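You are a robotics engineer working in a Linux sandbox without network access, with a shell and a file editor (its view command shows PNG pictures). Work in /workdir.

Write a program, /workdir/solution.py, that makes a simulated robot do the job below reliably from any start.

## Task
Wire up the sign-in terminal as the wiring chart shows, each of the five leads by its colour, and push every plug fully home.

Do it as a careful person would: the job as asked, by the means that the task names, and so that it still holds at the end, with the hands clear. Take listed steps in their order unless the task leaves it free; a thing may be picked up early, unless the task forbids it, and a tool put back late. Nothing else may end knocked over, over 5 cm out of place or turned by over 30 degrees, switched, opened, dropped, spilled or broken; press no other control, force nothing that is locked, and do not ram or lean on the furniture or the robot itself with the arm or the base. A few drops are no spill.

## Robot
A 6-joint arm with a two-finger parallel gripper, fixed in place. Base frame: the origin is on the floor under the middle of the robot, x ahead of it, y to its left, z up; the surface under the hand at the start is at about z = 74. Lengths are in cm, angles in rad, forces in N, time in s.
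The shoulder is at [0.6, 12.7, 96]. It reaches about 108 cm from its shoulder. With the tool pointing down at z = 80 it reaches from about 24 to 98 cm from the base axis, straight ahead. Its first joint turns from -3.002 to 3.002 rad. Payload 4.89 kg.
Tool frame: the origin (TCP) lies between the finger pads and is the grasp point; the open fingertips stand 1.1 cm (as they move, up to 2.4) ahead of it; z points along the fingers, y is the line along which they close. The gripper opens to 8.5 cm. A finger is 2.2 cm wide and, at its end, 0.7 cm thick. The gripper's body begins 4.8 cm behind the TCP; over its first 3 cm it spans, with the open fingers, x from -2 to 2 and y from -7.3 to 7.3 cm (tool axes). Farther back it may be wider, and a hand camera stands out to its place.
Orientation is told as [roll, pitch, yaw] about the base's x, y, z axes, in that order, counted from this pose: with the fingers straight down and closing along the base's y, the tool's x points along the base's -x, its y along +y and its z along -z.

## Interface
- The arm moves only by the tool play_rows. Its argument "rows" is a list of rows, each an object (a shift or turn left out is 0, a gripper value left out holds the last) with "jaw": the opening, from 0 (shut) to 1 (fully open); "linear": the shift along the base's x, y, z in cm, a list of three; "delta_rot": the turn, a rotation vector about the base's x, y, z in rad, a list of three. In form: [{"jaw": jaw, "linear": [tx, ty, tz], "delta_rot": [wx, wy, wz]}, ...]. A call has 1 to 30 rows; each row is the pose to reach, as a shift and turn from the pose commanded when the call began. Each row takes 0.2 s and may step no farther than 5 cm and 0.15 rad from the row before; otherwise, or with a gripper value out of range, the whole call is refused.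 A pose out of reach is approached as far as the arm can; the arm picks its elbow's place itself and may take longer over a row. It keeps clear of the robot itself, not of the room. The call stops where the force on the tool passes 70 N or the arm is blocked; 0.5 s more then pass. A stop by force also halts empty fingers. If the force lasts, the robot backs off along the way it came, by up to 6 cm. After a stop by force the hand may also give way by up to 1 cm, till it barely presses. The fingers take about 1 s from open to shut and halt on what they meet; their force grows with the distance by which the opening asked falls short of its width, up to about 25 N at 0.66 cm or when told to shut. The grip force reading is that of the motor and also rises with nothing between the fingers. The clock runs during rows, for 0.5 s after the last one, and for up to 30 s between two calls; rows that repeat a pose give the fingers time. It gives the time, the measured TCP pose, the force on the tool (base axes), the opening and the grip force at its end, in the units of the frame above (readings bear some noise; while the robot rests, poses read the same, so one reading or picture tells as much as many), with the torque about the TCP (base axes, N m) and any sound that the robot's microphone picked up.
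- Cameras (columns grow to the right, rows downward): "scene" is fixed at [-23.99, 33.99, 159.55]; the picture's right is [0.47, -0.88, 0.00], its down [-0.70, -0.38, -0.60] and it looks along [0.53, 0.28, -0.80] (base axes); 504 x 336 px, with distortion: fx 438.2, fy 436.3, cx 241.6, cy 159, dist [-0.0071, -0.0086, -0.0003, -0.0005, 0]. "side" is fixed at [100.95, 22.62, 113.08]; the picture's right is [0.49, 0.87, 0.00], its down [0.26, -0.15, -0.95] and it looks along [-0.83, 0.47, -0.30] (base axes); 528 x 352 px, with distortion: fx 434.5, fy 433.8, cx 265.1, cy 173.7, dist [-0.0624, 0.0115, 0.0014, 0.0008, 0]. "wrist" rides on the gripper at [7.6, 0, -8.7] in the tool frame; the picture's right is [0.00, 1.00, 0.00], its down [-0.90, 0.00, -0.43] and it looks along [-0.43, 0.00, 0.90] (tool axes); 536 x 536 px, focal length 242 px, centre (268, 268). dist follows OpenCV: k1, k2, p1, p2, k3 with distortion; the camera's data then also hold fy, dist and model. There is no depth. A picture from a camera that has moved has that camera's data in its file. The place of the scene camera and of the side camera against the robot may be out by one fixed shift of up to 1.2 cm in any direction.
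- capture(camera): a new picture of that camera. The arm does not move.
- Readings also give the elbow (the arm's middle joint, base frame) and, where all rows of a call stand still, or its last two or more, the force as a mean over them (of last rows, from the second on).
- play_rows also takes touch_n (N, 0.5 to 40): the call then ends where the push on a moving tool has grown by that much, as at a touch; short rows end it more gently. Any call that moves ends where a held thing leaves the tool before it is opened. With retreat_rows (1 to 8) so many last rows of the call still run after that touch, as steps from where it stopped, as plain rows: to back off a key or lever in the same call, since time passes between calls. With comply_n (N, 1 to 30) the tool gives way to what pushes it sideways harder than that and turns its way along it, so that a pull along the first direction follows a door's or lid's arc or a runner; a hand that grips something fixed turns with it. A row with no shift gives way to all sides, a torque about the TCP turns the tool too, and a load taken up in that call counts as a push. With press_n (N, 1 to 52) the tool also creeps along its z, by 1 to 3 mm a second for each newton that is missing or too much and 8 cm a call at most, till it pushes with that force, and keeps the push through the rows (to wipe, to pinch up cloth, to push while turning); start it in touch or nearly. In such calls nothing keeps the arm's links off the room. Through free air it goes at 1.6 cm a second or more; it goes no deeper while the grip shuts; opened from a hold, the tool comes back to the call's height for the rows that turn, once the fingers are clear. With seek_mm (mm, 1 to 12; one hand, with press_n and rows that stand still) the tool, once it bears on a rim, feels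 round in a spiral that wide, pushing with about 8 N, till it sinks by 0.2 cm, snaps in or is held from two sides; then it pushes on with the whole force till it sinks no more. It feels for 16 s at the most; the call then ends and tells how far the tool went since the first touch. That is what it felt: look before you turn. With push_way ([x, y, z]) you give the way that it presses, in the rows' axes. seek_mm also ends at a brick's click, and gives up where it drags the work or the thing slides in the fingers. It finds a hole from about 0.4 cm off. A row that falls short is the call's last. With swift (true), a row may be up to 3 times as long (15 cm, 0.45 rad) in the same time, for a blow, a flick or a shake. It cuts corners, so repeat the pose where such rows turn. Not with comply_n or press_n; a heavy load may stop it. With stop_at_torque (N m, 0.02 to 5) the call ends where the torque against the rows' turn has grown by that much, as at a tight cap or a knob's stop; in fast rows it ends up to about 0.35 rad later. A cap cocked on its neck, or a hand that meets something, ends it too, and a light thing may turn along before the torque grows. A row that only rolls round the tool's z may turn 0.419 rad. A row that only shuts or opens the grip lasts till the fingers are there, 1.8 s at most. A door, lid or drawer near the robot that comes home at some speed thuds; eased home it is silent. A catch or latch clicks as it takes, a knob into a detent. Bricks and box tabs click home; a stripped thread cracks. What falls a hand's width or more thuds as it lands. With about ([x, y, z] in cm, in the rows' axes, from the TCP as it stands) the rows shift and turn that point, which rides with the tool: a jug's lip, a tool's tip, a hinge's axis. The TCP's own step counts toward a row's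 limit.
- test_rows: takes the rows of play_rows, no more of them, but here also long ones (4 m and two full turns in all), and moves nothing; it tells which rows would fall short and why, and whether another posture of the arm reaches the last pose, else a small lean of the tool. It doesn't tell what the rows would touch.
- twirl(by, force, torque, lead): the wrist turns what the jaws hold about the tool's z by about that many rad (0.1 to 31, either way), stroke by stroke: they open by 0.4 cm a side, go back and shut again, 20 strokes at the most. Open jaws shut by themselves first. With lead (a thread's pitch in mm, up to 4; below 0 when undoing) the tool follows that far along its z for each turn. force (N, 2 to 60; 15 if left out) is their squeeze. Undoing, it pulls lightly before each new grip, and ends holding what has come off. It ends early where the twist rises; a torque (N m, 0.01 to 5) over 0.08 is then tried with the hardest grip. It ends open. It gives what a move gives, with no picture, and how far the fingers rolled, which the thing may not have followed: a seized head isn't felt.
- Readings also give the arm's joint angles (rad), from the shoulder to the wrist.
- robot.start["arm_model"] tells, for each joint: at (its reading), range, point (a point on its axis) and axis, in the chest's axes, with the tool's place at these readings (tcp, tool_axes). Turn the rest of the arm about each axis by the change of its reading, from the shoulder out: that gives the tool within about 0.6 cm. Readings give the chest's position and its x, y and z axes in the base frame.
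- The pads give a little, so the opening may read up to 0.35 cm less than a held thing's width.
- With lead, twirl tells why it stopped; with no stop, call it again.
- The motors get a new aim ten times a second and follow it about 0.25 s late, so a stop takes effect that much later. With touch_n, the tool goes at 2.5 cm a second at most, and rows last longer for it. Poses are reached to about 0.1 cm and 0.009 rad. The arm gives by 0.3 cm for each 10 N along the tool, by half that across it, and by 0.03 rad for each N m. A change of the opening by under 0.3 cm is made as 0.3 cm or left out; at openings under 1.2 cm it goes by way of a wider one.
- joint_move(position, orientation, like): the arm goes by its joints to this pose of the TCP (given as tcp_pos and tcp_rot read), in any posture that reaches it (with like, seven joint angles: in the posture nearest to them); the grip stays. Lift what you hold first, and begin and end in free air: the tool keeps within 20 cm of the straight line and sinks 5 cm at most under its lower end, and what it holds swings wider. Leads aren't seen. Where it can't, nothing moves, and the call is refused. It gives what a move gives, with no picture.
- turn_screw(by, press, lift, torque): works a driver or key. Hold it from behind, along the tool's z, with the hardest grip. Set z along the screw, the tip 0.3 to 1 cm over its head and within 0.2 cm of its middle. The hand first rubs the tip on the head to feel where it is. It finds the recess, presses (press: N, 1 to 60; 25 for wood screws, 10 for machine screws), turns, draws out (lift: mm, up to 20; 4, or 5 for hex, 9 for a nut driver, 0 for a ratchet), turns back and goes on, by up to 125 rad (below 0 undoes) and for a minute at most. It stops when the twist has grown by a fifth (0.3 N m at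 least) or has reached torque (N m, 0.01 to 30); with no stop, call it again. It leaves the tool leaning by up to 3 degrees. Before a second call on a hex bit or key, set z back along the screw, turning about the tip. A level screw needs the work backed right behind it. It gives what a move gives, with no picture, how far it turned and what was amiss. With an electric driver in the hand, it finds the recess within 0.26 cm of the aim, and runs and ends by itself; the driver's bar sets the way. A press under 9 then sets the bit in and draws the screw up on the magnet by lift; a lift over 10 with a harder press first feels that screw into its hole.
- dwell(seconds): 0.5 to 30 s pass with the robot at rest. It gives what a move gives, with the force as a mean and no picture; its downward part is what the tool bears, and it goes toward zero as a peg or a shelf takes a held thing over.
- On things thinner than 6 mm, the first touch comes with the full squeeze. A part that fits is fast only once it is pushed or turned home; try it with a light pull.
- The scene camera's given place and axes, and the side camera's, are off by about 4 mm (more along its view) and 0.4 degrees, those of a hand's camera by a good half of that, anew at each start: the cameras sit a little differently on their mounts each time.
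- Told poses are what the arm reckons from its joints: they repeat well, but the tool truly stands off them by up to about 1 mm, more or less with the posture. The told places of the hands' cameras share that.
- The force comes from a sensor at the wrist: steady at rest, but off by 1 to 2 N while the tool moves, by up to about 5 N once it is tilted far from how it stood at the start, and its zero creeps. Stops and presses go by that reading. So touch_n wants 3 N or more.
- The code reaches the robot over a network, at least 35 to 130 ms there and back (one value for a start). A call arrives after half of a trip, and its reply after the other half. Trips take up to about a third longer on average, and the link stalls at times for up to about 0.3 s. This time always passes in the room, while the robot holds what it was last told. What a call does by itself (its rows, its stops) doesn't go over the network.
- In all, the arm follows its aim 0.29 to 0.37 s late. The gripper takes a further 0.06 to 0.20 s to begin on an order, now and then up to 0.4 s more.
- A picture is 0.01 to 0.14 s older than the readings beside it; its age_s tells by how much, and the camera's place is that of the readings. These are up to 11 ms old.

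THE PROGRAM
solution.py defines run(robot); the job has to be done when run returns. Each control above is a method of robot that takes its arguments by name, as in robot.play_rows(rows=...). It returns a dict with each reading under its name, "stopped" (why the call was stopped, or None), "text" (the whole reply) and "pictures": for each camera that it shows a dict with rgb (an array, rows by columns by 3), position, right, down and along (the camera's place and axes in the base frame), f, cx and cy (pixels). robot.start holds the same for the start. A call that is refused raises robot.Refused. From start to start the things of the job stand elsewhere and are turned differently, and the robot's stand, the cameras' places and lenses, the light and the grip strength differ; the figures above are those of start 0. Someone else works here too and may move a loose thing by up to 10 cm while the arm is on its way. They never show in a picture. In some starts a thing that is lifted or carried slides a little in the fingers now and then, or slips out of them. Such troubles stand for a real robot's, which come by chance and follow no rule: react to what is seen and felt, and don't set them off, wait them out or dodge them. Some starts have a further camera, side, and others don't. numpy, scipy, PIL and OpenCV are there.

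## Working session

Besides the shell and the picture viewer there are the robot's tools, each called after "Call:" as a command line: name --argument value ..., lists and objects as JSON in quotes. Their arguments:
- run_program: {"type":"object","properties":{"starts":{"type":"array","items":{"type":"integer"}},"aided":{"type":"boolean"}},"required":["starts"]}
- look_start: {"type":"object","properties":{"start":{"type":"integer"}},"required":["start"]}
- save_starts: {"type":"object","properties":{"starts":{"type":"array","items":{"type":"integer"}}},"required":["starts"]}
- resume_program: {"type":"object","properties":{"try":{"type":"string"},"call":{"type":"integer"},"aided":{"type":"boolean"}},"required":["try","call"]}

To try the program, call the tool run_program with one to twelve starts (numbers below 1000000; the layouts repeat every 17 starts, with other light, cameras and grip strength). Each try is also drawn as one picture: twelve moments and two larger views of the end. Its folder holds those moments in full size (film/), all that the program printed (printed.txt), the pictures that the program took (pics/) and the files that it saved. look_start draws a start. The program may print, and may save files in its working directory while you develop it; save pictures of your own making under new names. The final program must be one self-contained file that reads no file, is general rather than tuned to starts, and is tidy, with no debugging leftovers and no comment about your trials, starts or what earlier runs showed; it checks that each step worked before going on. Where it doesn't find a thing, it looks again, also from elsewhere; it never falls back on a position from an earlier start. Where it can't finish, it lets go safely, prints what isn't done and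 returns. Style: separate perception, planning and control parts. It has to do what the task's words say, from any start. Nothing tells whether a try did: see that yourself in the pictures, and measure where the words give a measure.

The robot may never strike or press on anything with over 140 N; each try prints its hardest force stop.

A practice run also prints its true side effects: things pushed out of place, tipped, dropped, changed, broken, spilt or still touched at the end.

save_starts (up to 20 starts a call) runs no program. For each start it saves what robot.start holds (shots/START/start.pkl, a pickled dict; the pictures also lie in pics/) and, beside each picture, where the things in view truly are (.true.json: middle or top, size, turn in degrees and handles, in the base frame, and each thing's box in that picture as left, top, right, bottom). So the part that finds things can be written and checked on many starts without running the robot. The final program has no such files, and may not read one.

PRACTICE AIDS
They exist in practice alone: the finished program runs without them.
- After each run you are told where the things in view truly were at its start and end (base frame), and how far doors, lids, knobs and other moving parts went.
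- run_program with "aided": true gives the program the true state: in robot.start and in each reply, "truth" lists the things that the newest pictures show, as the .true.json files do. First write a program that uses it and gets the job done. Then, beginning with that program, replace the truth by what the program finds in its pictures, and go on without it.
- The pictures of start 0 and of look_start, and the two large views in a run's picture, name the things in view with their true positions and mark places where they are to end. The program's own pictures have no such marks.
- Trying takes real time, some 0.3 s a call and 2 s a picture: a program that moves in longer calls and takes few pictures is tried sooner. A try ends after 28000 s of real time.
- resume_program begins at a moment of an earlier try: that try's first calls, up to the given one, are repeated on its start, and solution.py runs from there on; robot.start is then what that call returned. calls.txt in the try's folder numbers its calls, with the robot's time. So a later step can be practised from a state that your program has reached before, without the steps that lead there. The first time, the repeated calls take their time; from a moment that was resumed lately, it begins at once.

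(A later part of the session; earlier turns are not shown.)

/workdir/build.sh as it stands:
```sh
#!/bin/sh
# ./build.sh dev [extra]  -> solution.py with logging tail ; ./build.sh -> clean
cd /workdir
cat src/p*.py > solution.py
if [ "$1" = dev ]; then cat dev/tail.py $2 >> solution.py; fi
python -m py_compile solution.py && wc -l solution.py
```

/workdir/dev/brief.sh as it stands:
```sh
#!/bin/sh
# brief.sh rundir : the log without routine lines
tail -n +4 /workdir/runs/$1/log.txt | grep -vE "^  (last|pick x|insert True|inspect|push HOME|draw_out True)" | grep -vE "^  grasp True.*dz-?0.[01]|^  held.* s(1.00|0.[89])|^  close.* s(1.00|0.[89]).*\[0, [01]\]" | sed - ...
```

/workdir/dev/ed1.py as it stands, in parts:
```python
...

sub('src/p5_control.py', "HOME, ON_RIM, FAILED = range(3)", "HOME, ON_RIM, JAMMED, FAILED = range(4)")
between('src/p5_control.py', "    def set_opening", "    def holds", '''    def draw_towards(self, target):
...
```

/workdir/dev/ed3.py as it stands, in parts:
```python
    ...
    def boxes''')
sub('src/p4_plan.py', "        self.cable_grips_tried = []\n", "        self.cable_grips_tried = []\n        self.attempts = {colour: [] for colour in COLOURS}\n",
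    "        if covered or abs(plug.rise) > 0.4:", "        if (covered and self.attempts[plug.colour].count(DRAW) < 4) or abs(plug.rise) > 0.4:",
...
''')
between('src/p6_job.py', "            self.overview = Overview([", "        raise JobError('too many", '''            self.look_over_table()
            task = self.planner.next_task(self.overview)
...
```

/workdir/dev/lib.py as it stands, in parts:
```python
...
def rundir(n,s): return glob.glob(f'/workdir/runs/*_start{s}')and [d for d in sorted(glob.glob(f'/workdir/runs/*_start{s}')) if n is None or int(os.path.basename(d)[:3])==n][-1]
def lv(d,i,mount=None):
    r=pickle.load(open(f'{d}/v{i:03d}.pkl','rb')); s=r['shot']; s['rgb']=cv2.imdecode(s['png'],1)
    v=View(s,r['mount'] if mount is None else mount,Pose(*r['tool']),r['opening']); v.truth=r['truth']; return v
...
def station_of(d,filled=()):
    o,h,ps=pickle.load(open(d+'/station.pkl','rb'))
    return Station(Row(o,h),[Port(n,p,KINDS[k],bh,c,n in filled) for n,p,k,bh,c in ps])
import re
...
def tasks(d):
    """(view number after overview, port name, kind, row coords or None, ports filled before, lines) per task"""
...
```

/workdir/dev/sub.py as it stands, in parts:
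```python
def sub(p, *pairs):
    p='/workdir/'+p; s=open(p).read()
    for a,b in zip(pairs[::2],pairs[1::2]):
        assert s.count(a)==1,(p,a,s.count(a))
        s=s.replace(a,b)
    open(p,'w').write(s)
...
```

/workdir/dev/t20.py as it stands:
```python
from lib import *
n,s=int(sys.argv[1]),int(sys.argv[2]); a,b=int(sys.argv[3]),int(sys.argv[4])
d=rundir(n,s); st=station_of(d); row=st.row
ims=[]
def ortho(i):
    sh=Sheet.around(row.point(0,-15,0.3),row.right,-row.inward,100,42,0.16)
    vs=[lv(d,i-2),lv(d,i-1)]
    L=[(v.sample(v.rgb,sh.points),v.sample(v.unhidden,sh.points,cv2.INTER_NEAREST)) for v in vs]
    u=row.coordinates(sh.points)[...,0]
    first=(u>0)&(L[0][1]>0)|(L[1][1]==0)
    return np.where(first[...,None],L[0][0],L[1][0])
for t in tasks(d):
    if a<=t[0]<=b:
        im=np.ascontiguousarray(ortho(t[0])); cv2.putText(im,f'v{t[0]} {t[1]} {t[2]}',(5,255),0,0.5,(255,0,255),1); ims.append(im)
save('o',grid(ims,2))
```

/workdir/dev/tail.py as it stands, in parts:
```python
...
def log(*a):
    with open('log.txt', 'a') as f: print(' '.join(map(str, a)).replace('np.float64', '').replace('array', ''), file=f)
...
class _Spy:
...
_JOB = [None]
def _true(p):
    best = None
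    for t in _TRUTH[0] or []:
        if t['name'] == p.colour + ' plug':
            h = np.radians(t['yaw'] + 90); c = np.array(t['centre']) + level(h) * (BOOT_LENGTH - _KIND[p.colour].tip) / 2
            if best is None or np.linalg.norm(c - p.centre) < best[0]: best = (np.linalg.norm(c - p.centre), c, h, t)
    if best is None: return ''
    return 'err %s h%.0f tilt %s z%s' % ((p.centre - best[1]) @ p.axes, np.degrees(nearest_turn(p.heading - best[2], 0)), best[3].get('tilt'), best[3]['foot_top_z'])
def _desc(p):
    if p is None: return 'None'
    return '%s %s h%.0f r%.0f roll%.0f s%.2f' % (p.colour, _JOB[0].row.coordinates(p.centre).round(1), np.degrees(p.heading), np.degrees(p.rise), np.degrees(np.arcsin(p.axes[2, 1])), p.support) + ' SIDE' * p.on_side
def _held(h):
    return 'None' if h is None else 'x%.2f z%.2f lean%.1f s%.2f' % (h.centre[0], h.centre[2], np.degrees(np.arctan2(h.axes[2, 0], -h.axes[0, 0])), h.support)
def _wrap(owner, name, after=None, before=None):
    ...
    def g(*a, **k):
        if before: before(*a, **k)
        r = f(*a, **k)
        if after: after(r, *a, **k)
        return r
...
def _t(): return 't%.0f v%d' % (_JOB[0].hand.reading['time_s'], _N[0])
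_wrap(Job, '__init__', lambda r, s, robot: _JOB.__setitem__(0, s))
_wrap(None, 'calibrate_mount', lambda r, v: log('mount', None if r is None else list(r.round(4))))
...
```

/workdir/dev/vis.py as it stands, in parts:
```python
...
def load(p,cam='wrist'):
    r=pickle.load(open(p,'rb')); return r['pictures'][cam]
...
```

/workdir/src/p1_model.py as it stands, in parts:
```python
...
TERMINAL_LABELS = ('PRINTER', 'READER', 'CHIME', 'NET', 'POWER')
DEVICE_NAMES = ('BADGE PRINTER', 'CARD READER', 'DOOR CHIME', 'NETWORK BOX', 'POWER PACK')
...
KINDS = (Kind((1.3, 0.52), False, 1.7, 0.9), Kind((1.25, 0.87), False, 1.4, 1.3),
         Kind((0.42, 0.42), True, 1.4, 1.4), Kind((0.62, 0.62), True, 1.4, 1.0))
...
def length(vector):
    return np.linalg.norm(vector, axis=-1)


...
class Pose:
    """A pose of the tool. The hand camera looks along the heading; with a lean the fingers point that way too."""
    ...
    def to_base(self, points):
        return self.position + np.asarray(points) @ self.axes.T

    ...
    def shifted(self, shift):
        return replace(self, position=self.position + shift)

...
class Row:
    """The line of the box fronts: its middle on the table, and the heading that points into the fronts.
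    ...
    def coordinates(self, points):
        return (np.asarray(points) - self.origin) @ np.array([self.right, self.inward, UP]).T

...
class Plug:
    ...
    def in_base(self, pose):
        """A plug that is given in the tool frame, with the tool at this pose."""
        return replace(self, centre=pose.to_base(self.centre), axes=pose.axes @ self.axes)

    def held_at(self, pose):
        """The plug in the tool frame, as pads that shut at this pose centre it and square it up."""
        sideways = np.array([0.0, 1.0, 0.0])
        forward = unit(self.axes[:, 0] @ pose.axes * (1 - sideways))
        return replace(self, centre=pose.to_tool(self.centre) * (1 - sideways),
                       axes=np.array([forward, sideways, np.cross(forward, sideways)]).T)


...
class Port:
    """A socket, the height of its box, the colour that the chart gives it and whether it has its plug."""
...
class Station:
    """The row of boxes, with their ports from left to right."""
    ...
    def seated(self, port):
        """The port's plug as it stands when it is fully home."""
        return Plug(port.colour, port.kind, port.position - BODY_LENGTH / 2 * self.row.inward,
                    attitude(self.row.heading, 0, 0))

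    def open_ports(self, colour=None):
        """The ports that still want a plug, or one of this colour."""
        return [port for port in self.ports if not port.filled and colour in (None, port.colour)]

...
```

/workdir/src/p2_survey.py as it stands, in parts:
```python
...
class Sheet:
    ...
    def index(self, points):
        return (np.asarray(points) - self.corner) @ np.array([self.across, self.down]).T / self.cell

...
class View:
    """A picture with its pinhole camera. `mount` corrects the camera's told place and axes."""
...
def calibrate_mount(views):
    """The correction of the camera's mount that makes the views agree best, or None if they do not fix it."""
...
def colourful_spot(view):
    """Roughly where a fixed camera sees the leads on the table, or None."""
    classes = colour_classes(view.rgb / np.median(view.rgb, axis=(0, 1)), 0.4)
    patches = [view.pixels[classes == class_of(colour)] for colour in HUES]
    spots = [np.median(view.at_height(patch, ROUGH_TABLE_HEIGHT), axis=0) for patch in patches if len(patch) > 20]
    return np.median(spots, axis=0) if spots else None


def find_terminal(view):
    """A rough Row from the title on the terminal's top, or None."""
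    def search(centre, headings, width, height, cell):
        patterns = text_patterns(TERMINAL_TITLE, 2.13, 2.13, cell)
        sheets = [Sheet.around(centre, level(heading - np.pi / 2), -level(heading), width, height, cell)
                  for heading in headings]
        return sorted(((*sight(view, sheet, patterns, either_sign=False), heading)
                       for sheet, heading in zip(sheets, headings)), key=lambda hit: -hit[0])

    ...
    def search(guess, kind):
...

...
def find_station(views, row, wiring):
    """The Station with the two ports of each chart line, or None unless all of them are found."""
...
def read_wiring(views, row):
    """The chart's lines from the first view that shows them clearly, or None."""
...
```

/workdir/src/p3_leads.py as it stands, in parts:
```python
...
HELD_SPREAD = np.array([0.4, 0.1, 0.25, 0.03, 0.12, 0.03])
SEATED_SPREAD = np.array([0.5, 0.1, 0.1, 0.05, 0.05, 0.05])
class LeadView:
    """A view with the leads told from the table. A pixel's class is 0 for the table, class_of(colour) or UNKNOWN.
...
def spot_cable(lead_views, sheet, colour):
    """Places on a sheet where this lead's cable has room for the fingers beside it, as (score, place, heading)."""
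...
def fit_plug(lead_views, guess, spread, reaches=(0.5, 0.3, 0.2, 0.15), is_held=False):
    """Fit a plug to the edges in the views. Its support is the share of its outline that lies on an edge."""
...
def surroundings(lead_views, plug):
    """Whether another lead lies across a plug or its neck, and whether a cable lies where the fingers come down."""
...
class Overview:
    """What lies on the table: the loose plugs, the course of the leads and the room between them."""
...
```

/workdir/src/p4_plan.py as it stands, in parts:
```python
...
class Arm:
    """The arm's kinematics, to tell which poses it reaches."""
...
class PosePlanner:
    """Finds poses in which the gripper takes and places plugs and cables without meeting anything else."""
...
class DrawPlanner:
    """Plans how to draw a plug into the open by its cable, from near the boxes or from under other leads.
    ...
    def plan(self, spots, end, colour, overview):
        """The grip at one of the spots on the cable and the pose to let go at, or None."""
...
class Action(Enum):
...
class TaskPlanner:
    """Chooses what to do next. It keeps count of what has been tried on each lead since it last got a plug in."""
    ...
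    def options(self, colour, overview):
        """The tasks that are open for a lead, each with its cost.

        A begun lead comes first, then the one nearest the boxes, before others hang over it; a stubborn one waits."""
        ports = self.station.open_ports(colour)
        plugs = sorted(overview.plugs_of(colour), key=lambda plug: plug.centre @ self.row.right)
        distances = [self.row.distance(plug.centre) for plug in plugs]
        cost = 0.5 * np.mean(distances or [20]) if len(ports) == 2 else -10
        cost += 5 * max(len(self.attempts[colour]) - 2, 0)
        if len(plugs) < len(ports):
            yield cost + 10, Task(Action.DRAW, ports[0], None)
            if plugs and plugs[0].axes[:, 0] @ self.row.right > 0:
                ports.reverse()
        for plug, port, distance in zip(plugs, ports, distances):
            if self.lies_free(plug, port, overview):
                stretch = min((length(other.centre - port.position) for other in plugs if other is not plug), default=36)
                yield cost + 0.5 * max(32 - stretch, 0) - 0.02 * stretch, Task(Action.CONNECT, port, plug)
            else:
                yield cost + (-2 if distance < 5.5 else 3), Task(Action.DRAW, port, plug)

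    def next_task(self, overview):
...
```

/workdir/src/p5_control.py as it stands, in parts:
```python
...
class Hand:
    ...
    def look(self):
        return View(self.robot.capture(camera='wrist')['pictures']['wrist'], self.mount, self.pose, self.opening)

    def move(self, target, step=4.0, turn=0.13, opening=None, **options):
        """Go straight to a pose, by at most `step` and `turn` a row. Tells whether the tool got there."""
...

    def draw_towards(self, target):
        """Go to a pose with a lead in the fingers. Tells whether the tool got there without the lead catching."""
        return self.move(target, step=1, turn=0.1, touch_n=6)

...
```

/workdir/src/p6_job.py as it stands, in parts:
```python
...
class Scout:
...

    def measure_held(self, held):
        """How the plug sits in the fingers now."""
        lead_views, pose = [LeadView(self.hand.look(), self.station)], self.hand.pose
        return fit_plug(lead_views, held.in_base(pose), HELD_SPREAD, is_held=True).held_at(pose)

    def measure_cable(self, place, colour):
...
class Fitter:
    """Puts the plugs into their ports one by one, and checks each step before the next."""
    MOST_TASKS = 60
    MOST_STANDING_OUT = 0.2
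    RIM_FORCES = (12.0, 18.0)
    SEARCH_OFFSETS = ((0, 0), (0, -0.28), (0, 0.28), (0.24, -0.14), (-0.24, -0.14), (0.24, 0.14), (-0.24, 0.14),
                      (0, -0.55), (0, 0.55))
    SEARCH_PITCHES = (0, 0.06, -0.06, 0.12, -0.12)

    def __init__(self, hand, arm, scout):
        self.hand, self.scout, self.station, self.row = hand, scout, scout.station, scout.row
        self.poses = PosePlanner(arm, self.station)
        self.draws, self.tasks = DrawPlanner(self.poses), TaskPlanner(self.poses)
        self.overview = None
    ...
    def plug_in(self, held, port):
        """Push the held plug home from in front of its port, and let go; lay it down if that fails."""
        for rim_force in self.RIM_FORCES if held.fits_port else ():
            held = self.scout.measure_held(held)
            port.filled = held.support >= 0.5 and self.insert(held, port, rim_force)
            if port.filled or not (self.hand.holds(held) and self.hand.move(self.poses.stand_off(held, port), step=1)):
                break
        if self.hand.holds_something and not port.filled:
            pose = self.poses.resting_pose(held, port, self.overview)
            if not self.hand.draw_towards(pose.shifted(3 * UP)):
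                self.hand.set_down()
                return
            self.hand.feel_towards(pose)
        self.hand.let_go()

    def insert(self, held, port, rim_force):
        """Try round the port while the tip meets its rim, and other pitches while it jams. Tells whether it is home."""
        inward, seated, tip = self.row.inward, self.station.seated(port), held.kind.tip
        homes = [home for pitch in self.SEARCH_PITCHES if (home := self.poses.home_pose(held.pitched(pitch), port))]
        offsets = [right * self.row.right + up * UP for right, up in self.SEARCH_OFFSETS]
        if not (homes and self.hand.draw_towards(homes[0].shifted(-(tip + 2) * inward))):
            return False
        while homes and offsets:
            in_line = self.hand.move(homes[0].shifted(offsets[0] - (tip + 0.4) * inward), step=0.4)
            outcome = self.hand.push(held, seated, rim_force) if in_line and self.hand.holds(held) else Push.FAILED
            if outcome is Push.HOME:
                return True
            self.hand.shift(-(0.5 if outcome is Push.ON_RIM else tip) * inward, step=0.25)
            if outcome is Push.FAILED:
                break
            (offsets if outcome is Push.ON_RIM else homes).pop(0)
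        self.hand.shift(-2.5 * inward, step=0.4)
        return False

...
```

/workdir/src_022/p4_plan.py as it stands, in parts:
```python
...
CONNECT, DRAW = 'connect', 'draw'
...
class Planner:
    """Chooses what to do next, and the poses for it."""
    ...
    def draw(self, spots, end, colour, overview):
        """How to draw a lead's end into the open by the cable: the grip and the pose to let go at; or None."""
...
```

```bash
cd /workdir; python - <<'E'
import re,glob,numpy as np,collections
S=collections.defaultdict(list)
for f in sorted(glob.glob('runs/02[12]_*/log.txt')):
    L=open(f).read().split('\n'); 
    for i,l in enumerate(L):
        if l.startswith('TASK'): c=re.search(r'(DRAW|connect) (\w+)',l)[2]
        if l.startswith('  pick x'): p=[float(x) for x in re.search(r'x(\S+) z(\S+) lean(\S+)',l).groups()]
        if l.startswith('  held'):
            h=[float(x) for x in re.search(r'x(\S+) z(\S+) lean(\S+) s(\S+)',l).groups()]
            S[c].append(h[3])
            d=np.array(h[:3])-p
            if h[3]<0.7 or abs(d[0])>0.25 or abs(d[1])>0.25 or abs(d[2])>6: print(f.split('/')[1],c,l.split()[2],d.round(2),h[3],re.search(r'err (.*?\])',l)[1])
for c in S: print(c,np.sort(S[c])[:8])
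E
```

```text
021_start9 black v58 [ -0.1   -0.17 -10.7 ] 0.6 [ 0.04 -0.07  0.16]
022_start25 black v81 [ 0.03  0.02 -0.9 ] 0.58 [-0.03 -0.02  0.01]
022_start27 black v26 [ 0.05  0.   -0.1 ] 0.5 [ 0.02  0.01 -0.08]
022_start31 black v29 [-0.15 -0.08 -5.8 ] 0.64 [ 0.14 -0.03  0.28]
green [0.83 0.91 0.95 0.95 0.96 1.   1.   1.  ]
black [0.5  0.58 0.6  0.64 0.77 0.78 0.82 0.83]
blue [0.95 0.97 0.97 1.   1.   1.   1.   1.  ]
red [0.92 0.95 1.   1.   1.   1.   1.   1.  ]
yellow [0.71 0.91 0.96 0.96 1.   1.   1.   1.  ]
```

```bash
cd /workdir/dev; python - <<'E'
from sub import *
sub('src/p6_job.py',
'''    def measure_held(self, held):
        """How the plug sits in the fingers now."""
        lead_views, pose = [LeadView(self.hand.look(), self.station)], self.hand.pose
        return fit_plug(lead_views, held.in_base(pose), HELD_SPREAD, is_held=True).held_at(pose)
''','''    def measure_held(self, held, least_support):
        """How the plug sits in the fingers now; as before if the picture does not tell that clearly."""
        lead_views, pose = [LeadView(self.hand.look(), self.station)], self.hand.pose
        plug = fit_plug(lead_views, held.in_base(pose), HELD_SPREAD, is_held=True)
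        return plug.held_at(pose) if plug.support >= least_support else held
''',
'''    RIM_FORCES = (12.0, 18.0)
''','''    RIM_FORCES, LEAST_SUPPORTS = (12.0, 18.0), (0.7, 0.4)  # for the first and the second round at a port
''',
'''        for rim_force in self.RIM_FORCES if held.fits_port else ():
            held = self.scout.measure_held(held)
            port.filled = held.support >= 0.5 and self.insert(held, port, rim_force)
''','''        for rim_force, least_support in zip(self.RIM_FORCES, self.LEAST_SUPPORTS) if held.fits_port else ():
            held = self.scout.measure_held(held, least_support)
            port.filled = self.insert(held, port, rim_force)
''',
'''            in_line = self.hand.move(homes[0].shifted(offsets[0] - (tip + 0.4) * inward), step=0.4)
''','''            in_line = self.hand.draw_towards(homes[0].shifted(offsets[0] - (tip + 0.4) * inward), step=0.4)
''')
sub('src/p5_control.py','''    def draw_towards(self, target):''','''    def draw_towards(self, target, step=1.0):''',
'''self.move(target, step=1, turn=0.1, touch_n=6)''','''self.move(target, step=step, turn=0.1, touch_n=6)''')
sub('src/p4_plan.py','''                stretch = min((length(other.centre - port.position) for other in plugs if other is not plug), default=36)
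''','''                other_ends = [other.centre for other in plugs if other is not plug]
                stretch = length(other_ends[0] - port.position) if other_ends else 36
''')
s=open('tail.py').read()
i=s.index("_wrap(Job, '__init__'")
s=s[:i]+'''_wrap(Scout, '__init__', lambda r, s, *a: _JOB.__setitem__(0, s))
_wrap(None, 'calibrate_mount', lambda r, v: log('mount', None if r is None else list(r.round(4))))
_wrap(None, 'read_wiring', lambda r, *a: log('wiring', r and ' '.join(c for _, c, _ in sorted(r, key=lambda l: TERMINAL_LABELS.index(l[0]))), r and all(TERMINAL_LABELS.index(a) == DEVICE_NAMES.index(b) for a, _, b in r)))
def _st(r, *a):
    log('station', r and (r.row.origin, round(np.degrees(r.row.heading), 2), [(round(float(r.row.coordinates(p.position)[0]), 2), KINDS.index(p.kind), round(float(p.box_height), 1)) for p in r.ports]))
    if r: _pickle.dump((r.row.origin, r.row.heading, [(p.name, p.position, KINDS.index(p.kind), p.box_height, p.colour) for p in r.ports]), open('station.pkl', 'wb'))
_wrap(None, 'find_station', _st)
_wrap(TaskPlanner, 'next_task', lambda r, s, o: log('TASK', _t(), r.port.name, 'DRAW' if r.action is Action.DRAW else 'connect', _desc(r.plug), 'seen', len(o.plugs), 'of', sum(not p.filled for p in s.station.ports), 'setbacks', len(s.attempts[r.port.colour])))
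_IN = [None]
def _fit(r, lvs, guess, spread, **k):
    if 'reaches' in k: log('  last', ((r.centre - guess.centre) @ guess.axes), 's%.2f' % r.support)
    elif spread is SEATED_SPREAD: log('  inspect', r.colour, r.on_side, (r.centre - guess.centre) @ guess.axes, 's%.2f' % r.support, 'h%.1f' % np.degrees(r.heading - guess.heading), _true(r))
    elif spread is HELD_SPREAD: _IN.append('fit%.2f ' % r.support + _true(r) + ' rise %.0f' % np.degrees(r.rise))
_wrap(None, 'fit_plug', _fit)
_wrap(None, 'fit_lying_plug', lambda r, lvs, g: log('  close', _desc(r), _true(r), 'cov/beside', [int(x) for x in surroundings(lvs, r)]))
_wrap(Hand, 'grasp', lambda r, s, g: log('  grasp', r, 'lean%.2f roll%.2f open%.1f' % (g.pose.lean, g.pose.roll, g.opening), 'dz%.2f' % (s.pose.position - g.pose.position)[2], 'w', s.opening, s.reading['finger_force']))
_wrap(Fitter, 'pick', lambda r, *a: log('  pick', _held(r)))
_wrap(Scout, 'measure_held', lambda r, s, h, l: log('  held', _t(), _held(r), _IN[-1], 'w', s.hand.opening))
_wrap(Fitter, 'insert', lambda r, s, home, *a: log('  insert', r))
_P = []
def _nudged(r, h, shift):
    _P.append('%.2f/%.0f%s' % ((h.pose.to_base(_IN[0][0].front) - _IN[0][1].front) @ _JOB[0].row.inward, -np.array(h.reading['wrist_force']) @ _JOB[0].row.inward, '*' if h.heard_snap else ''))
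_wrap(Hand, 'nudge', _nudged)
def _pushed(r, h, held, seated, f):
    p = held.in_base(h.pose)
    log('  push', r.name, (p.front - seated.front)[[0, 2]], 'r%.0f' % np.degrees(p.rise), ' '.join(x for x in _P if not x.endswith(('/0', '/-0', '/1', '/-1')))); _P.clear()
_wrap(Hand, 'push', _pushed, lambda h, held, seated, f: _IN.__setitem__(0, (held, seated)))
_wrap(DrawPlanner, 'plan', lambda r, s, spots, end, c, o: log('  drawplan', len(spots), 'end', s.row.coordinates(end).round(1), r and (s.row.coordinates(r[0].pose.position).round(1), round(r[0].pose.heading, 2), s.row.coordinates(r[1].position).round(1), round(r[1].heading, 2))))
_wrap(PosePlanner, 'resting_pose', lambda r, *a: log('  lay_down roll', r.roll))
_wrap(Hand, 'put_back', lambda r, *a: log('  put_back', r))
_wrap(Hand, 'set_down', lambda r, *a: log('  set_down', __import__('traceback').format_exc()))
_wrap(Fitter, 'push_again', lambda r, s, p, port: log('  push_again', port.name, port.filled))
_wrap(None, 'run', lambda r, robot: log('END', _t(), 'cpu%.0f' % _time.process_time(), [p.name for p in _JOB[0].station.open_ports()] if _JOB[0].station else None))
'''
open('tail.py','w').write(s)
sub('dev/lib.py',"    return Station(Row(o,h),[Port(n,p,KINDS[k],bh,c,n in filled) for n,p,k,bh,c in ps])","    return Station(Row(o,h),[Port(n,p,KINDS[k],bh,c,n in filled) for n,p,k,bh,c in sorted(ps,key=lambda p:p[1][0])])")
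E
sed -i 's/held\.\* s(1.00|0.\[89\])/held.* fit(1.00|0.[89])/' brief.sh
cat ../src_022/p*.py > old.py
cat > t22.py <<'E'
from lib import *
import old
start=pickle.load(open(glob.glob('/workdir/shots/8/start.pkl')[0],'rb'))
d=rundir(22,25)
def olv(i):
    v=lv(d,i,mount); return old.View(v.shot,mount,old.Pose(v.tool.position,v.tool.heading,v.tool.lean,v.tool.roll),v.opening)
mount=lv(d,20).centre*0; mount=pickle.load(open(d+'/v020.pkl','rb'))['mount']
row=find_terminal(lv(d,0)); orow=old.Row(row.origin,row.heading)
print(np.abs(calibrate_mount([lv(d,i,np.zeros(6)) for i in range(1,14)])-mount).max())
vs=[lv(d,i,mount) for i in range(1,14)]
w=read_wiring(vs[:2],row); print(w)
st=find_station(vs,row,w); print(st.row,[p.name for p in st.ports], max(np.abs(a.position-b.position).max() for a,b in zip(st.ports,station_of(d).ports)))
print(colourful_spot(View(start['pictures']['scene'])),old.colourful_spot(old.View(start['pictures']['scene'])))
for t in tasks(d)[:14]:
    st=station_of(d,t[4]); ost=old.Station(old.Row(st.row.origin,st.row.heading),[old.Port(p.name,p.position,old.KINDS[KINDS.index(p.kind)],p.box_height,p.colour,p.filled) for p in st.ports])
    i=t[0]
    o=Overview([LeadView(lv(d,j),st) for j in (i-2,i-1)],st); oo=old.Overview([old.LeadView(olv(j),ost) for j in (i-2,i-1)],ost)
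    P=PosePlanner(Arm(start),st); T=TaskPlanner(P); D=DrawPlanner(P); OP=old.Planner(old.Arm(start),ost)
    a=T.next_task(o); b=OP.next_task(oo)
    msg=''
    if a.action is Action.DRAW and a.plug:
        c=a.plug.colour
        r=D.plan(spot_cable(o.lead_views,o.sheet,c),a.plug.centre,c,o); q=OP.draw(old.spot_cable(oo.lead_views,oo.sheet,c),b.plug.centre,c,oo)
        msg=(r and (r[0].pose.position,r[1].position),q and (q[0].pose.position,q[1].position))
    print(i,max(np.abs(x.centre-y.centre).max() for x,y in zip(o.plugs,oo.plugs)).round(4),a.action.name,a.port.name,'|',b.action,b.port.name,str(msg).replace('array',''))
E
python t22.py
```

```text
0.0
[('READER', 'red', 'CARD READER'), ('NET', 'yellow', 'NETWORK BOX'), ('CHIME', 'green', 'DOOR CHIME'), ('PRINTER', 'blue', 'BADGE PRINTER'), ('POWER', 'black', 'POWER PACK')]
Row(origin=array([31.08, 66.93, 74.02]), heading=np.float64(1.5700779251881467)) ['BADGE PRINTER', 'CARD READER', 'PRINTER', 'READER', 'CHIME', 'NET', 'POWER', 'DOOR CHIME', 'NETWORK BOX', 'POWER PACK'] 0.0
[10.97 48.44 74.  ] [10.97 48.44 74.  ]
16 0.0 DRAW POWER | draw POWER ((([17.86, 62.88, 76.64]), ([ 6.86, 43.83, 76.64])), (([17.86, 62.88, 76.64]), ([ 6.86, 43.83, 76.64])))
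21 0.0 DRAW CHIME | draw CHIME ((([32.77, 56.48, 76.49]), ([42.3 , 50.98, 76.49])), (([ 9.67, 52.3 , 76.49]), ([-1.65, 40.99, 76.49])))
28 0.0 CONNECT PRINTER | connect PRINTER 
37 0.0 DRAW BADGE PRINTER | draw BADGE PRINTER ((([ 7.26, 37.75, 76.49]), ([17.88, 40.6 , 76.49])), (([ 4.86, 40.45, 76.49]), ([15.86, 40.45, 76.49])))
44 0.0 CONNECT BADGE PRINTER | connect BADGE PRINTER 
51 0.0 DRAW POWER PACK | draw POWER PACK ((([21.36, 46.44, 76.49]), ([42.61, 40.75, 76.49])), (([21.36, 46.44, 76.49]), ([42.61, 40.75, 76.49])))
56 0.0 CONNECT DOOR CHIME | connect DOOR CHIME 
63 0.0 CONNECT CHIME | connect CHIME 
70 0.0 DRAW POWER | draw POWER ((([46.86, 45.07, 76.49]), ([68.11, 50.77, 76.49])), (([46.86, 45.07, 76.49]), ([68.11, 50.77, 76.49])))
76 0.0 DRAW POWER | draw POWER ((([46.41, 44.92, 76.49]), ([68.41, 44.92, 76.49])), (([46.41, 44.92, 76.49]), ([68.41, 44.92, 76.49])))
83 0.0 DRAW POWER | draw POWER ((([50.02, 53.62, 76.49]), ([59.54, 48.12, 76.49])), (([50.02, 53.62, 76.49]), ([59.54, 48.12, 76.49])))
88 0.0 DRAW POWER | draw POWER ((([57.97, 51.82, 76.49]), ([68.59, 48.97, 76.49])), (([57.97, 51.82, 76.49]), ([68.59, 48.97, 76.49])))
93 0.0 CONNECT POWER | connect POWER 
100 0.0 CONNECT NETWORK BOX | connect NETWORK BOX 
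```

```bash
cd /workdir; ./build.sh dev
df -h /workdir | tail -1
```

```text
1816 solution.py
/dev/vda        252G  4.4G   77G   6% /
```

Call:
run_program --starts '[102,105,114,110,116,109]' --aided false

```text
start 102: the program ran to its end; ended at 1038 s after 641 calls; force stops 0; side effects: none; picture: runs/023_start102/film.png
truly, at the start (base frame, cm): blue lead middle [12.9, 71.0, 74.3]; blue plug middle [33.2, 63.9, 74.6], turned -115.0 degrees; blue plug middle [-8.7, 74.2, 74.6], turned 77.0 degrees; red lead middle [37.7, 58.5, 74.2]; red plug middle [16.1, 53.3, 74.6], turned 104.0 degrees; red plug middle [59.1, 64.1, 74.6], turned -69.0 degrees; green lead middle [23.4, 71.6, 74.4]; green plug middle [45.5, 72.3, 74.6], turned -89.0 degrees; green plug middle [3.2, 63.9, 74.7], turned 132.0 degrees; yellow lead middle [28.5, 61.6, 74.2]; yellow plug middle [6.1, 60.0, 74.6], turned 94.0 degrees; yellow plug middle [50.7, 63.7, 74.6], turned -83.0 degrees; black lead middle [25.6, 67.7, 74.2]; black plug middle [47.7, 67.2, 74.6], turned -91.0 degrees; black plug middle [3.5, 68.2, 74.6], turned 87.0 degrees; blue tray middle [69.0, 7.0, 75.7], turned -90.0 degrees
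truly, at the end (base frame, cm): blue lead middle [6.8, 65.5, 75.3]; blue plug middle [16.4, 75.5, 77.0], turned 0.0 degrees; blue plug middle [-5.5, 75.5, 77.0], turned 0.0 degrees; red lead middle [13.2, 64.2, 75.4]; red plug middle [6.5, 75.6, 77.0], turned 0.0 degrees; red plug middle [21.2, 75.6, 77.0], turned 0.0 degrees; green lead middle [34.3, 64.8, 75.3]; green plug middle [44.3, 75.8, 77.0], turned 0.0 degrees; green plug middle [26.0, 75.8, 77.0], turned 0.0 degrees; yellow lead middle [41.5, 64.9, 75.5]; yellow plug middle [30.8, 75.8, 77.0], turned 0.0 degrees; yellow plug middle [52.8, 75.8, 77.0], turned 0.0 degrees; black lead middle [47.5, 65.8, 75.2]; black plug middle [61.3, 75.6, 77.0], turned 0.0 degrees; black plug middle [35.6, 75.6, 77.0], turned 0.0 degrees; wiring chart middle [22.4, 97.0, 88.7], turned 3.0 degrees

start 105: the program ran to its end; ended at 1012 s after 649 calls; force stops 0; side effects: none; picture: runs/023_start105/film.png
truly, at the start (base frame, cm): blue lead middle [30.6, 53.9, 74.2]; blue plug middle [52.8, 53.4, 74.6], turned -90.0 degrees; blue plug middle [8.5, 53.6, 74.6], turned 95.0 degrees; red lead middle [27.2, 46.0, 74.2]; red plug middle [5.1, 46.9, 74.6], turned 88.0 degrees; red plug middle [49.3, 45.1, 74.6], turned -92.0 degrees; green lead middle [32.3, 61.7, 74.2]; green plug middle [54.7, 61.7, 74.6], turned -90.0 degrees; green plug middle [9.9, 61.7, 74.6], turned 90.0 degrees; yellow lead middle [43.7, 54.2, 74.4]; yellow plug middle [22.3, 49.7, 74.6], turned 87.0 degrees; yellow plug middle [64.8, 60.9, 74.6], turned -77.0 degrees; black lead middle [22.7, 59.8, 74.2]; black plug middle [44.9, 59.6, 74.6], turned -86.0 degrees; black plug middle [0.7, 61.8, 74.6], turned 83.0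 degrees
truly, at the end (base frame, cm): blue lead middle [15.5, 54.9, 75.3]; blue plug middle [26.4, 65.5, 77.0], turned 0.0 degrees; blue plug middle [4.5, 65.5, 77.0], turned 0.0 degrees; red lead middle [23.1, 54.2, 75.4]; red plug middle [16.5, 65.5, 77.0], turned 0.0 degrees; red plug middle [31.2, 65.5, 77.0], turned 0.0 degrees; green lead middle [43.3, 55.0, 75.3]; green plug middle [54.3, 65.8, 77.0], turned 0.0 degrees; green plug middle [36.0, 65.8, 77.0], turned 0.0 degrees; yellow lead middle [49.6, 55.6, 75.4]; yellow plug middle [40.8, 65.7, 77.0], turned 0.0 degrees; yellow plug middle [62.8, 65.7, 77.0], turned 0.0 degrees; black lead middle [58.1, 55.6, 75.3]; black plug middle [71.3, 65.5, 77.0], turned 0.0 degrees; black plug middle [45.6, 65.6, 77.0], turned 0.0 degrees; wiring chart middle [31.2, 89.4, 88.7], turned -2.0 degrees

start 114: the program ran to its end; ended at 1097 s after 695 calls; force stops 0; side effects: none; picture: runs/023_start114/film.png
truly, at the start (base frame, cm): blue lead middle [25.8, 60.0, 74.4]; blue plug middle [47.7, 63.5, 74.6], turned -81.0 degrees; blue plug middle [4.0, 56.7, 74.6], turned 99.0 degrees; red lead middle [37.4, 51.0, 74.2]; red plug middle [15.2, 52.3, 74.6], turned 87.0 degrees; red plug middle [59.5, 49.6, 74.6], turned -93.0 degrees; green lead middle [31.7, 72.2, 74.2]; green plug middle [54.0, 70.3, 74.6], turned -93.0 degrees; green plug middle [9.3, 73.3, 74.6], turned 88.0 degrees; yellow lead middle [44.0, 64.8, 74.3]; yellow plug middle [22.4, 58.9, 74.8], turned 107.0 degrees; yellow plug middle [65.7, 70.1, 74.6], turned -76.0 degrees; black lead middle [31.8, 71.5, 74.3]; black plug middle [53.3, 74.5, 74.6], turned -94.0 degrees; black plug middle [10.2, 68.1, 74.6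], turned 92.0 degrees; blue tray middle [74.0, 7.0, 75.7], turned -90.0 degrees
truly, at the end (base frame, cm): blue lead middle [10.7, 64.9, 75.3]; blue plug middle [21.4, 75.5, 77.0], turned 0.0 degrees; blue plug middle [-0.5, 75.5, 77.0], turned 0.0 degrees; red lead middle [18.1, 64.2, 75.4]; red plug middle [11.5, 75.5, 77.0], turned 0.0 degrees; red plug middle [26.2, 75.6, 77.0], turned 0.0 degrees; green lead middle [41.2, 64.6, 75.4]; green plug middle [49.3, 75.8, 77.0], turned 0.0 degrees; green plug middle [31.0, 75.8, 77.0], turned 0.0 degrees; yellow lead middle [44.8, 65.7, 75.4]; yellow plug middle [35.8, 75.8, 77.0], turned 0.0 degrees; yellow plug middle [57.8, 75.8, 77.0], turned 0.0 degrees; black lead middle [53.6, 66.1, 75.5]; black plug middle [66.3, 75.5, 77.0], turned 0.0 degrees; black plug middle [40.6, 75.6, 77.0], turned 0.0 degrees; wiring chart middle [25.5, 97.2, 88.7], turned 1.0 degrees

start 110: the program ran to its end; ended at 1071 s after 658 calls; force stops 0; side effects: none; picture: runs/023_start110/film.png
truly, at the start (base frame, cm): blue lead middle [22.2, 55.1, 74.2]; blue plug middle [44.3, 54.1, 74.6], turned -92.0 degrees; blue plug middle [0.1, 56.1, 74.6], turned 87.0 degrees; red lead middle [34.5, 49.0, 74.3]; red plug middle [12.9, 48.2, 74.6], turned 111.0 degrees; red plug middle [56.3, 45.9, 74.6], turned -90.0 degrees; green lead middle [20.4, 60.1, 74.2]; green plug middle [42.8, 60.4, 74.6], turned -89.0 degrees; green plug middle [-2.0, 59.8, 74.6], turned 91.0 degrees; yellow lead middle [27.2, 45.5, 74.2]; yellow plug middle [5.2, 42.0, 74.6], turned 99.0 degrees; yellow plug middle [49.2, 48.8, 74.6], turned -87.0 degrees; black lead middle [31.3, 63.1, 74.2]; black plug middle [53.4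, 61.9, 74.6], turned -93.0 degrees; black plug middle [9.1, 64.2, 74.6], turned 87.0 degrees
truly, at the end (base frame, cm): blue lead middle [10.0, 54.9, 75.3]; blue plug middle [21.4, 65.5, 77.0], turned 0.0 degrees; blue plug middle [-0.5, 65.6, 77.0], turned 0.0 degrees; red lead middle [18.1, 54.2, 75.4]; red plug middle [11.5, 65.5, 77.0], turned 0.0 degrees; red plug middle [26.3, 65.5, 77.0], turned 0.0 degrees; green lead middle [37.5, 55.3, 75.2]; green plug middle [49.3, 65.8, 77.0], turned 0.0 degrees; green plug middle [31.0, 65.8, 77.0], turned -1.0 degrees; yellow lead middle [44.7, 55.5, 75.5]; yellow plug middle [35.8, 65.7, 77.0], turned 0.0 degrees; yellow plug middle [57.8, 65.7, 77.0], turned 0.0 degrees; black lead middle [54.1, 56.2, 75.2]; black plug middle [66.3, 65.5, 77.0], turned 0.0 degrees; black plug middle [40.6, 65.6, 77.0], turned 0.0 degrees; wiring chart middle [38.7, 89.8, 88.7], turned 1.0 degrees

start 116: the program ran to its end; ended at 1342 s after 829 calls; force stops 1, the hardest at 70 N; side effects: none; picture: runs/023_start116/film.png
truly, at the start (base frame, cm): blue lead middle [33.7, 58.6, 74.2]; blue plug middle [55.7, 56.1, 74.6], turned -95.0 degrees; blue plug middle [11.7, 61.3, 74.6], turned 83.0 degrees; red lead middle [57.4, 49.9, 74.3]; red plug middle [36.0, 44.5, 74.6], turned 102.0 degrees; red plug middle [79.1, 52.4, 74.6], turned -90.0 degrees; green lead middle [47.9, 62.1, 74.2]; green plug middle [70.3, 61.1, 74.6], turned -93.0 degrees; green plug middle [25.6, 63.1, 74.6], turned 87.0 degrees; yellow lead middle [57.0, 48.0, 74.2]; yellow plug middle [34.8, 49.4, 74.6], turned 95.0 degrees; yellow plug middle [79.2, 45.5, 74.6], turned -95.0 degrees; black lead middle [46.8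, 54.6, 74.2]; black plug middle [69.0, 54.0, 74.6], turned -92.0 degrees; black plug middle [24.6, 55.5, 74.6], turned 88.0 degrees; blue tray middle [89.0, -3.0, 75.7], turned -90.0 degrees
truly, at the end (base frame, cm): blue lead middle [24.0, 55.4, 75.2]; blue plug middle [36.4, 65.5, 77.0], turned 0.0 degrees; blue plug middle [14.5, 65.5, 77.0], turned 0.0 degrees; red lead middle [34.8, 54.3, 75.3]; red plug middle [26.5, 65.5, 77.0], turned 0.0 degrees; red plug middle [41.2, 65.6, 77.0], turned 0.0 degrees; green lead middle [58.9, 56.3, 75.6]; green plug middle [64.3, 65.8, 77.0], turned 0.0 degrees; green plug middle [46.0, 65.8, 77.0], turned 1.0 degrees; yellow lead middle [60.4, 54.9, 75.4]; yellow plug middle [50.8, 65.7, 77.0], turned 0.0 degrees; yellow plug middle [72.7, 65.6, 77.0], turned -3.0 degrees; black lead middle [67.1, 57.2, 75.8]; black plug middle [81.2, 65.5, 77.0], turned -3.0 degrees; black plug middle [55.6, 65.6, 77.0], turned 0.0 degrees; wiring chart middle [51.2, 89.1, 88.7], turned 0.0 degrees

start 109: the program ran to its end; ended at 1172 s after 710 calls; force stops 0; side effects: none; picture: runs/023_start109/film.png
truly, at the start (base frame, cm): blue lead middle [36.5, 55.0, 74.3]; blue plug middle [58.5, 57.5, 74.6], turned -83.0 degrees; blue plug middle [14.4, 52.9, 74.6], turned 96.0 degrees; red lead middle [48.1, 56.7, 74.2]; red plug middle [27.1, 51.2, 74.6], turned 91.0 degrees; red plug middle [69.3, 62.3, 74.6], turned -79.0 degrees; green lead middle [32.0, 66.0, 74.2]; green plug middle [54.1, 68.2, 74.6], turned -89.0 degrees; green plug middle [9.9, 64.7, 74.6], turned 87.0 degrees; yellow lead middle [58.0, 55.7, 74.3]; yellow plug middle [35.8, 56.8, 74.7], turned 84.0 degrees; yellow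 plug middle [80.4, 55.2, 74.6], turned -92.0 degrees; black lead middle [30.2, 68.7, 74.3]; black plug middle [51.7, 64.1, 74.6], turned -103.0 degrees; black plug middle [8.3, 68.5, 74.6], turned 102.0 degrees
truly, at the end (base frame, cm): blue lead middle [22.2, 60.5, 75.2]; blue plug middle [31.4, 70.5, 77.0], turned 1.0 degrees; blue plug middle [9.5, 70.5, 77.0], turned 0.0 degrees; red lead middle [32.7, 60.3, 75.3]; red plug middle [21.6, 70.5, 77.0], turned 1.0 degrees; red plug middle [36.6, 70.4, 77.0], turned 12.0 degrees; green lead middle [50.4, 59.5, 75.4]; green plug middle [59.3, 70.8, 77.0], turned 0.0 degrees; green plug middle [41.0, 70.8, 77.0], turned 0.0 degrees; yellow lead middle [56.4, 59.9, 75.4]; yellow plug middle [45.8, 70.8, 77.0], turned 0.0 degrees; yellow plug middle [67.8, 70.8, 77.0], turned 0.0 degrees; black lead middle [62.8, 60.7, 75.5]; black plug middle [76.3, 70.6, 77.0], turned 0.0 degrees; black plug middle [50.6, 70.6, 77.0], turned 0.0 degrees; wiring chart middle [42.1, 93.0, 88.7], turned -2.0 degrees
```

```bash
cd /workdir; dev/brief.sh 023_start109 140; grep inspect runs/023_start109/log.txt | head -5; echo; dev/brief.sh 023_start116 140; cd dev; python t20.py 23 109 70 170
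```

```text
TASK t66 v16 DOOR CHIME DRAW green [12.9 -3.8 0.6] h1 r-1 s1.00 seen 10 of 10 sb0
 drawplan 16 end [12.9 -3.8 0.6] [ 7.4, -4.1, 2.6], 0.0, [ -4. , -15.4, 2.6], 0.73
TASK t110 v21 POWER DRAW black [-33.1 -3.5 0.6] h161 r-3 s1.00 seen 10 of 10 sb0
 drawplan 18 end [-33.1 -3.5 0.6] [-29.2, -5.2, 2.6], 2.79, [-32.1, -15.8, 2.6], 1.59
TASK t151 v26 POWER PACK connect black [ 4.4 -8.9 0.6] h12 r-1 s1.00 seen 10 of 10 sb1
 held t189 v31 x-0.27 z2.67 lean25.8 s1.00 fit0.58 rise 0 w 1.4
TASK t226 v33 POWER DRAW black [ -4.1 -13.2 0.6] h-178 r-3 s0.98 seen 9 of 9 sb0
 drawplan 2 end [ -4.1 -13.2 0.6] [ 2.9, -13.3, 2.5], 3.14, [ 18.4, -28.9, 2.5], 2.44
TASK t272 v38 POWER DRAW black [ 14.2 -23.8 0.6] h124 r2 s0.98 seen 9 of 9 sb1
 drawplan 26 end [ 14.2 -23.8 0.6] [ 23.3, -29.3, 2.5], 0.35, [ 33.9, -26.4, 2.5], 0.8
TASK t311 v43 POWER connect black [ 22.8 -28.4 0.6] h151 r1 s1.00 seen 9 of 9 sb2
TASK t380 v50 CARD READER connect red [-14.2 -20.8 0.6] h-175 r0 s1.00 seen 8 of 8 sb0
TASK t443 v57 READER DRAW red [ 16.2 -13. 0.6] h21 r0 s0.96 seen 7 of 7 sb0
 drawplan 3 end [ 16.2 -13. 0.6] [ 9.3, -15.4, 2.5], 0.0, [ -9.8, -26.4, 2.5], 0.18
TASK t487 v62 READER DRAW red [ -3.4 -22.8 0.6] h34 r-0 s1.00 seen 7 of 7 sb1
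 drawplan 2 end [ -3.4 -22.8 0.6] None
TASK t504 v67 READER DRAW red [ -3.4 -22.8 0.6] h34 r1 s1.00 seen 7 of 7 sb2
 drawplan 2 end [ -3.4 -22.8 0.6] None
TASK t520 v72 READER DRAW red [ -3.4 -22.8 0.7] h34 r0 s1.00 seen 7 of 7 sb3
 drawplan 2 end [ -3.4 -22.8 0.7] None
TASK t536 v77 READER DRAW red [ -3.4 -22.8 0.6] h34 r0 s1.00 seen 7 of 7 sb4
 drawplan 2 end [ -3.4 -22.8 0.6] None
TASK t552 v82 READER DRAW red [ -3.4 -22.8 0.7] h35 r-0 s1.00 seen 7 of 7 sb5
 drawplan 2 end [ -3.4 -22.8 0.7] None
TASK t568 v87 NETWORK BOX connect yellow [ 21.7 -19. 0.6] h20 r0 s1.00 seen 7 of 7 sb0
TASK t637 v94 NET connect yellow [ -8.7 -23.1 0.8] h-165 r0 s0.74 seen 6 of 6 sb0
 close yellow [ -8.8 -23.1 0.7] h-172 r-6 s0.97 [1, 1]
 drawplan 20 end [ -8.8 -23.1 0.7] [ 0.2, -20.9, 2.5], 3.49, [ 15.7, -25.1, 2.5], 3.1
TASK t686 v102 NET DRAW yellow [ 6.5 -24.1 0.7] h166 r2 s0.87 seen 6 of 6 sb1
 drawplan 23 end [ 6.5 -24.1 0.7] [ 10.6, -25.1, 2.5], 2.79, [ 17.6, -25.1, 2.5], 2.98
TASK t724 v107 NET connect yellow [ 13.4 -24.7 0.6] h162 r0 s1.00 seen 6 of 6 sb2
TASK t793 v114 READER connect red [ -0.8 -19.4 0.7] h66 r-0 s1.00 seen 5 of 5 sb6
TASK t853 v121 BADGE PRINTER connect blue [-37.5 -18.4 0.6] h174 r-0 s1.00 seen 4 of 4 sb0
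TASK t913 v128 PRINTER connect blue [ 3. -24.3 0.7] h-20 r-1 s0.87 seen 3 of 3 sb0
TASK t981 v135 DOOR CHIME connect green [ 18. -32.3 0.7] h-21 r-1 s1.00 seen 2 of 2 sb1
TASK t1052 v142 CHIME DRAW green [-18.6 -11.7 0.7] h160 r-3 s1.00 seen 1 of 1 sb0
 drawplan 27 end [-18.6 -11.7 0.7] [ -2.5, -14.8, 2.5], 3.32, [ 18.7, -20.5, 2.5], 3.26
TASK t1096 v147 CHIME connect green [ 3.2 -15.3 0.7] h141 r2 s0.97 seen 1 of 1 sb1
END t1172 v162 cpu126 []
  inspect blue False [ 0.03  0.03 -0.07] s1.00 h0.1 
  inspect red False [ 0.01 -0.14 -0.05] s1.00 h1.0 
  inspect blue False [ 0.01 -0.06  0.07] s1.00 h0.7 
  inspect red False [-0.14 -0.43  0.09] s0.85 h10.1 
  inspect green False [ 0.01 -0.04  0.11] s1.00 h0.6 

TASK t89 v19 CHIME DRAW green [-20.1 -3.9 0.6] h179 r-0 s1.00 seen 10 of 10 sb0
 drawplan 20 end [-20.1 -3.9 0.6] [-15.5, -4.5, 2.6], 2.97, [-15.6, -20.5, 2.6], 1.77
TASK t132 v24 BADGE PRINTER connect blue [-34.2 -5.7 0.6] h173 r-0 s1.00 seen 10 of 10 sb0
TASK t197 v31 PRINTER DRAW blue [ 7. -11.3 0.8] h6 r-1 s0.87 seen 9 of 9 sb0
 drawplan 25 end [ 7. -11.3 0.8] [ -9.9, -12.3, 2.5], 0.17, [-31.1, -18. , 2.5], 0.32
TASK t242 v36 PRINTER DRAW blue [-14.8 -14.8 0.7] h27 r1 s0.54 seen 9 of 9 sb1
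 drawplan 7 end [-14.8 -14.8 0.7] [-19.6, -16.1, 2.5], 0.17, [-16.7, -26.7, 2.5], 1.37
TASK t282 v41 PRINTER connect blue [-15.7 -22.4 0.6] h74 r1 s0.67 seen 9 of 9 sb2
 close blue [-15.7 -22.3 0.7] h74 r-1 s0.77 [0, 1]
TASK t349 v48 DOOR CHIME DRAW green [-7.6 -1. 0.5] h156 r-4 s0.93 seen 8 of 8 sb1
 drawplan 12 end [-7.6 -1. 0.5] [-1.4, -6. , 2.5], 2.09, [ 2.7, -21.5, 2.5], 1.6
TASK t387 v53 DOOR CHIME connect green [ 3.4 -13.4 0.6] h93 r-2 s1.00 seen 8 of 8 sb2
TASK t453 v60 CHIME DRAW green [-17.8 -14.5 0.6] h153 r1 s0.94 seen 7 of 7 sb0
 drawplan 12 end [-17.8 -14.5 0.6] [-11.9, -17.4, 2.5], 2.79, [ -4.1, -25.2, 2.5], 2.53
TASK t490 v65 CHIME connect green [ -9.4 -21.2 0.7] h141 r-1 s0.82 seen 7 of 7 sb1
 push JAMMED [-0. -0.02] r-1 -1.49/3 -1.31/2 -1.28/3 -1.18/5 -1.13/6 -1.06/8 -0.94/6 -0.83/7 -0.83/10 -0.83/14 -0.80/17 -0.77/18 -0.73/21 -0
TASK t578 v72 NETWORK BOX connect yellow [ 33.2 -21.6 0.6] h13 r0 s1.00 seen 6 of 6 sb0
TASK t646 v79 NET connect yellow [ -2.8 -19.1 0.6] h137 r-0 s1.00 seen 5 of 5 sb0
TASK t712 v86 POWER DRAW black [ 4.8 -1.8 0.7] h171 r1 s0.47 seen 4 of 4 sb0
 drawplan 31 end [ 4.8 -1.8 0.7] [-3.4, -5.4, 3.8], 0.17, [-11.4, -19.3, 3.8], 0.63
TASK t752 v91 CARD READER connect red [-10. -18.5 0.7] h172 r1 s0.95 seen 4 of 4 sb0
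 STOP t776  1: the force on the tool passed its limit at 70 N the readings a dict_keys['linear', 'delta_rot']
 move short t776 v95 [36.7 48.39 82.03] 3.0 at [36.78 48.47 77.3 ] 3.0  1: the force on the tool passed its limit at 70 N the readings a [] 
 put_back None
 drawplan 21 end [-10. -18.5 0.7] [ -5.5, -19. , 2.5], 3.14, [ 0.5, -22.5, 2.5], 2.83
TASK t821 v100 CARD READER connect red [ -6.8 -21.5 0.7] h178 r-0 s1.00 seen 4 of 4 sb1
TASK t886 v107 READER DRAW red [ 18.6 -17.5 0.6] h-4 r-2 s0.87 seen 3 of 3 sb0
 drawplan 26 end [ 18.6 -17.5 0.6] [ 3.3, -15.9, 2.5], -0.35, [-10.6, -23.9, 2.5], 0.02
TASK t927 v112 READER connect red [ 4.5 -20.5 0.6] h26 r2 s1.00 seen 3 of 3 sb1
TASK t988 v119 POWER DRAW black [-20.6 -19.3 0.6] h-159 r-1 s1.00 seen 2 of 2 sb1
 drawplan 23 end [-20.6 -19.3 0.6] [-14.4, -16.5, 2.5], 0.7, [ -7.6, -14.7, 2.5], 0.61
TASK t1023 v124 POWER DRAW black [-13.7 -18.5 0.6] h-147 r0 s1.00 seen 2 of 2 sb2
 drawplan 12 end [-13.7 -18.5 0.6] [ -8.8, -15.2, 2.5], 0.7, [-7. , -8.5, 2.5], 1.18
TASK t1057 v129 POWER PACK DRAW black [ 4.6 -1.6 0.6] h-167 r0 s0.62 seen 2 of 2 sb3
 drawplan 30 end [ 4.6 -1.6 0.6] [11.4, -3.3, 3. ], 1.57, [ 14.3, -13.9, 3. ], 0.84
TASK t1091 v134 POWER PACK connect black [ 1.8 -18.4 0.8] h-166 r-2 s1.00 seen 2 of 2 sb4
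 held t1127 v139 x-0.14 z2.68 lean31.4 s1.00 fit0.64 rise 10 w 1.4
 push ON_RIM [0.09 0.12] r-0 -0.87/3 -0.87/5 -0.83/7 -0.83/10 -0.82/12 -0.83/15 -0.83/10
 push ON_RIM [ 0.01 -0.27] r-1 -0.88/2 -0.87/5 -0.86/7 -0.85/10 -0.85/13 -0.86/8
TASK t1193 v141 POWER DRAW black [ -3.6 -12.7 0.8] h174 r1 s0.88 seen 1 of 1 sb0
 drawplan 14 end [ -3.6 -12.7 0.8] [ 1.1, -13. , 2.5], 3.14, [ 6. , -18. , 2.5], 2.61
TASK t1229 v146 POWER DRAW black [ -0.1 -17.6 0.8] h-179 r-2 s0.95 seen 1 of 1 sb1
 drawplan 11 end [ -0.1 -17.6 0.8] [ 4.7, -17.5, 2.5], 3.14, [ 12.5, -25.3, 2.5], 2.44
 t1262 heard: thud
TASK t1266 v151 POWER connect black [ 6.8 -21.5 0.8] h157 r0 s1.00 seen 1 of 1 sb2
END t1342 v166 cpu131 []
```

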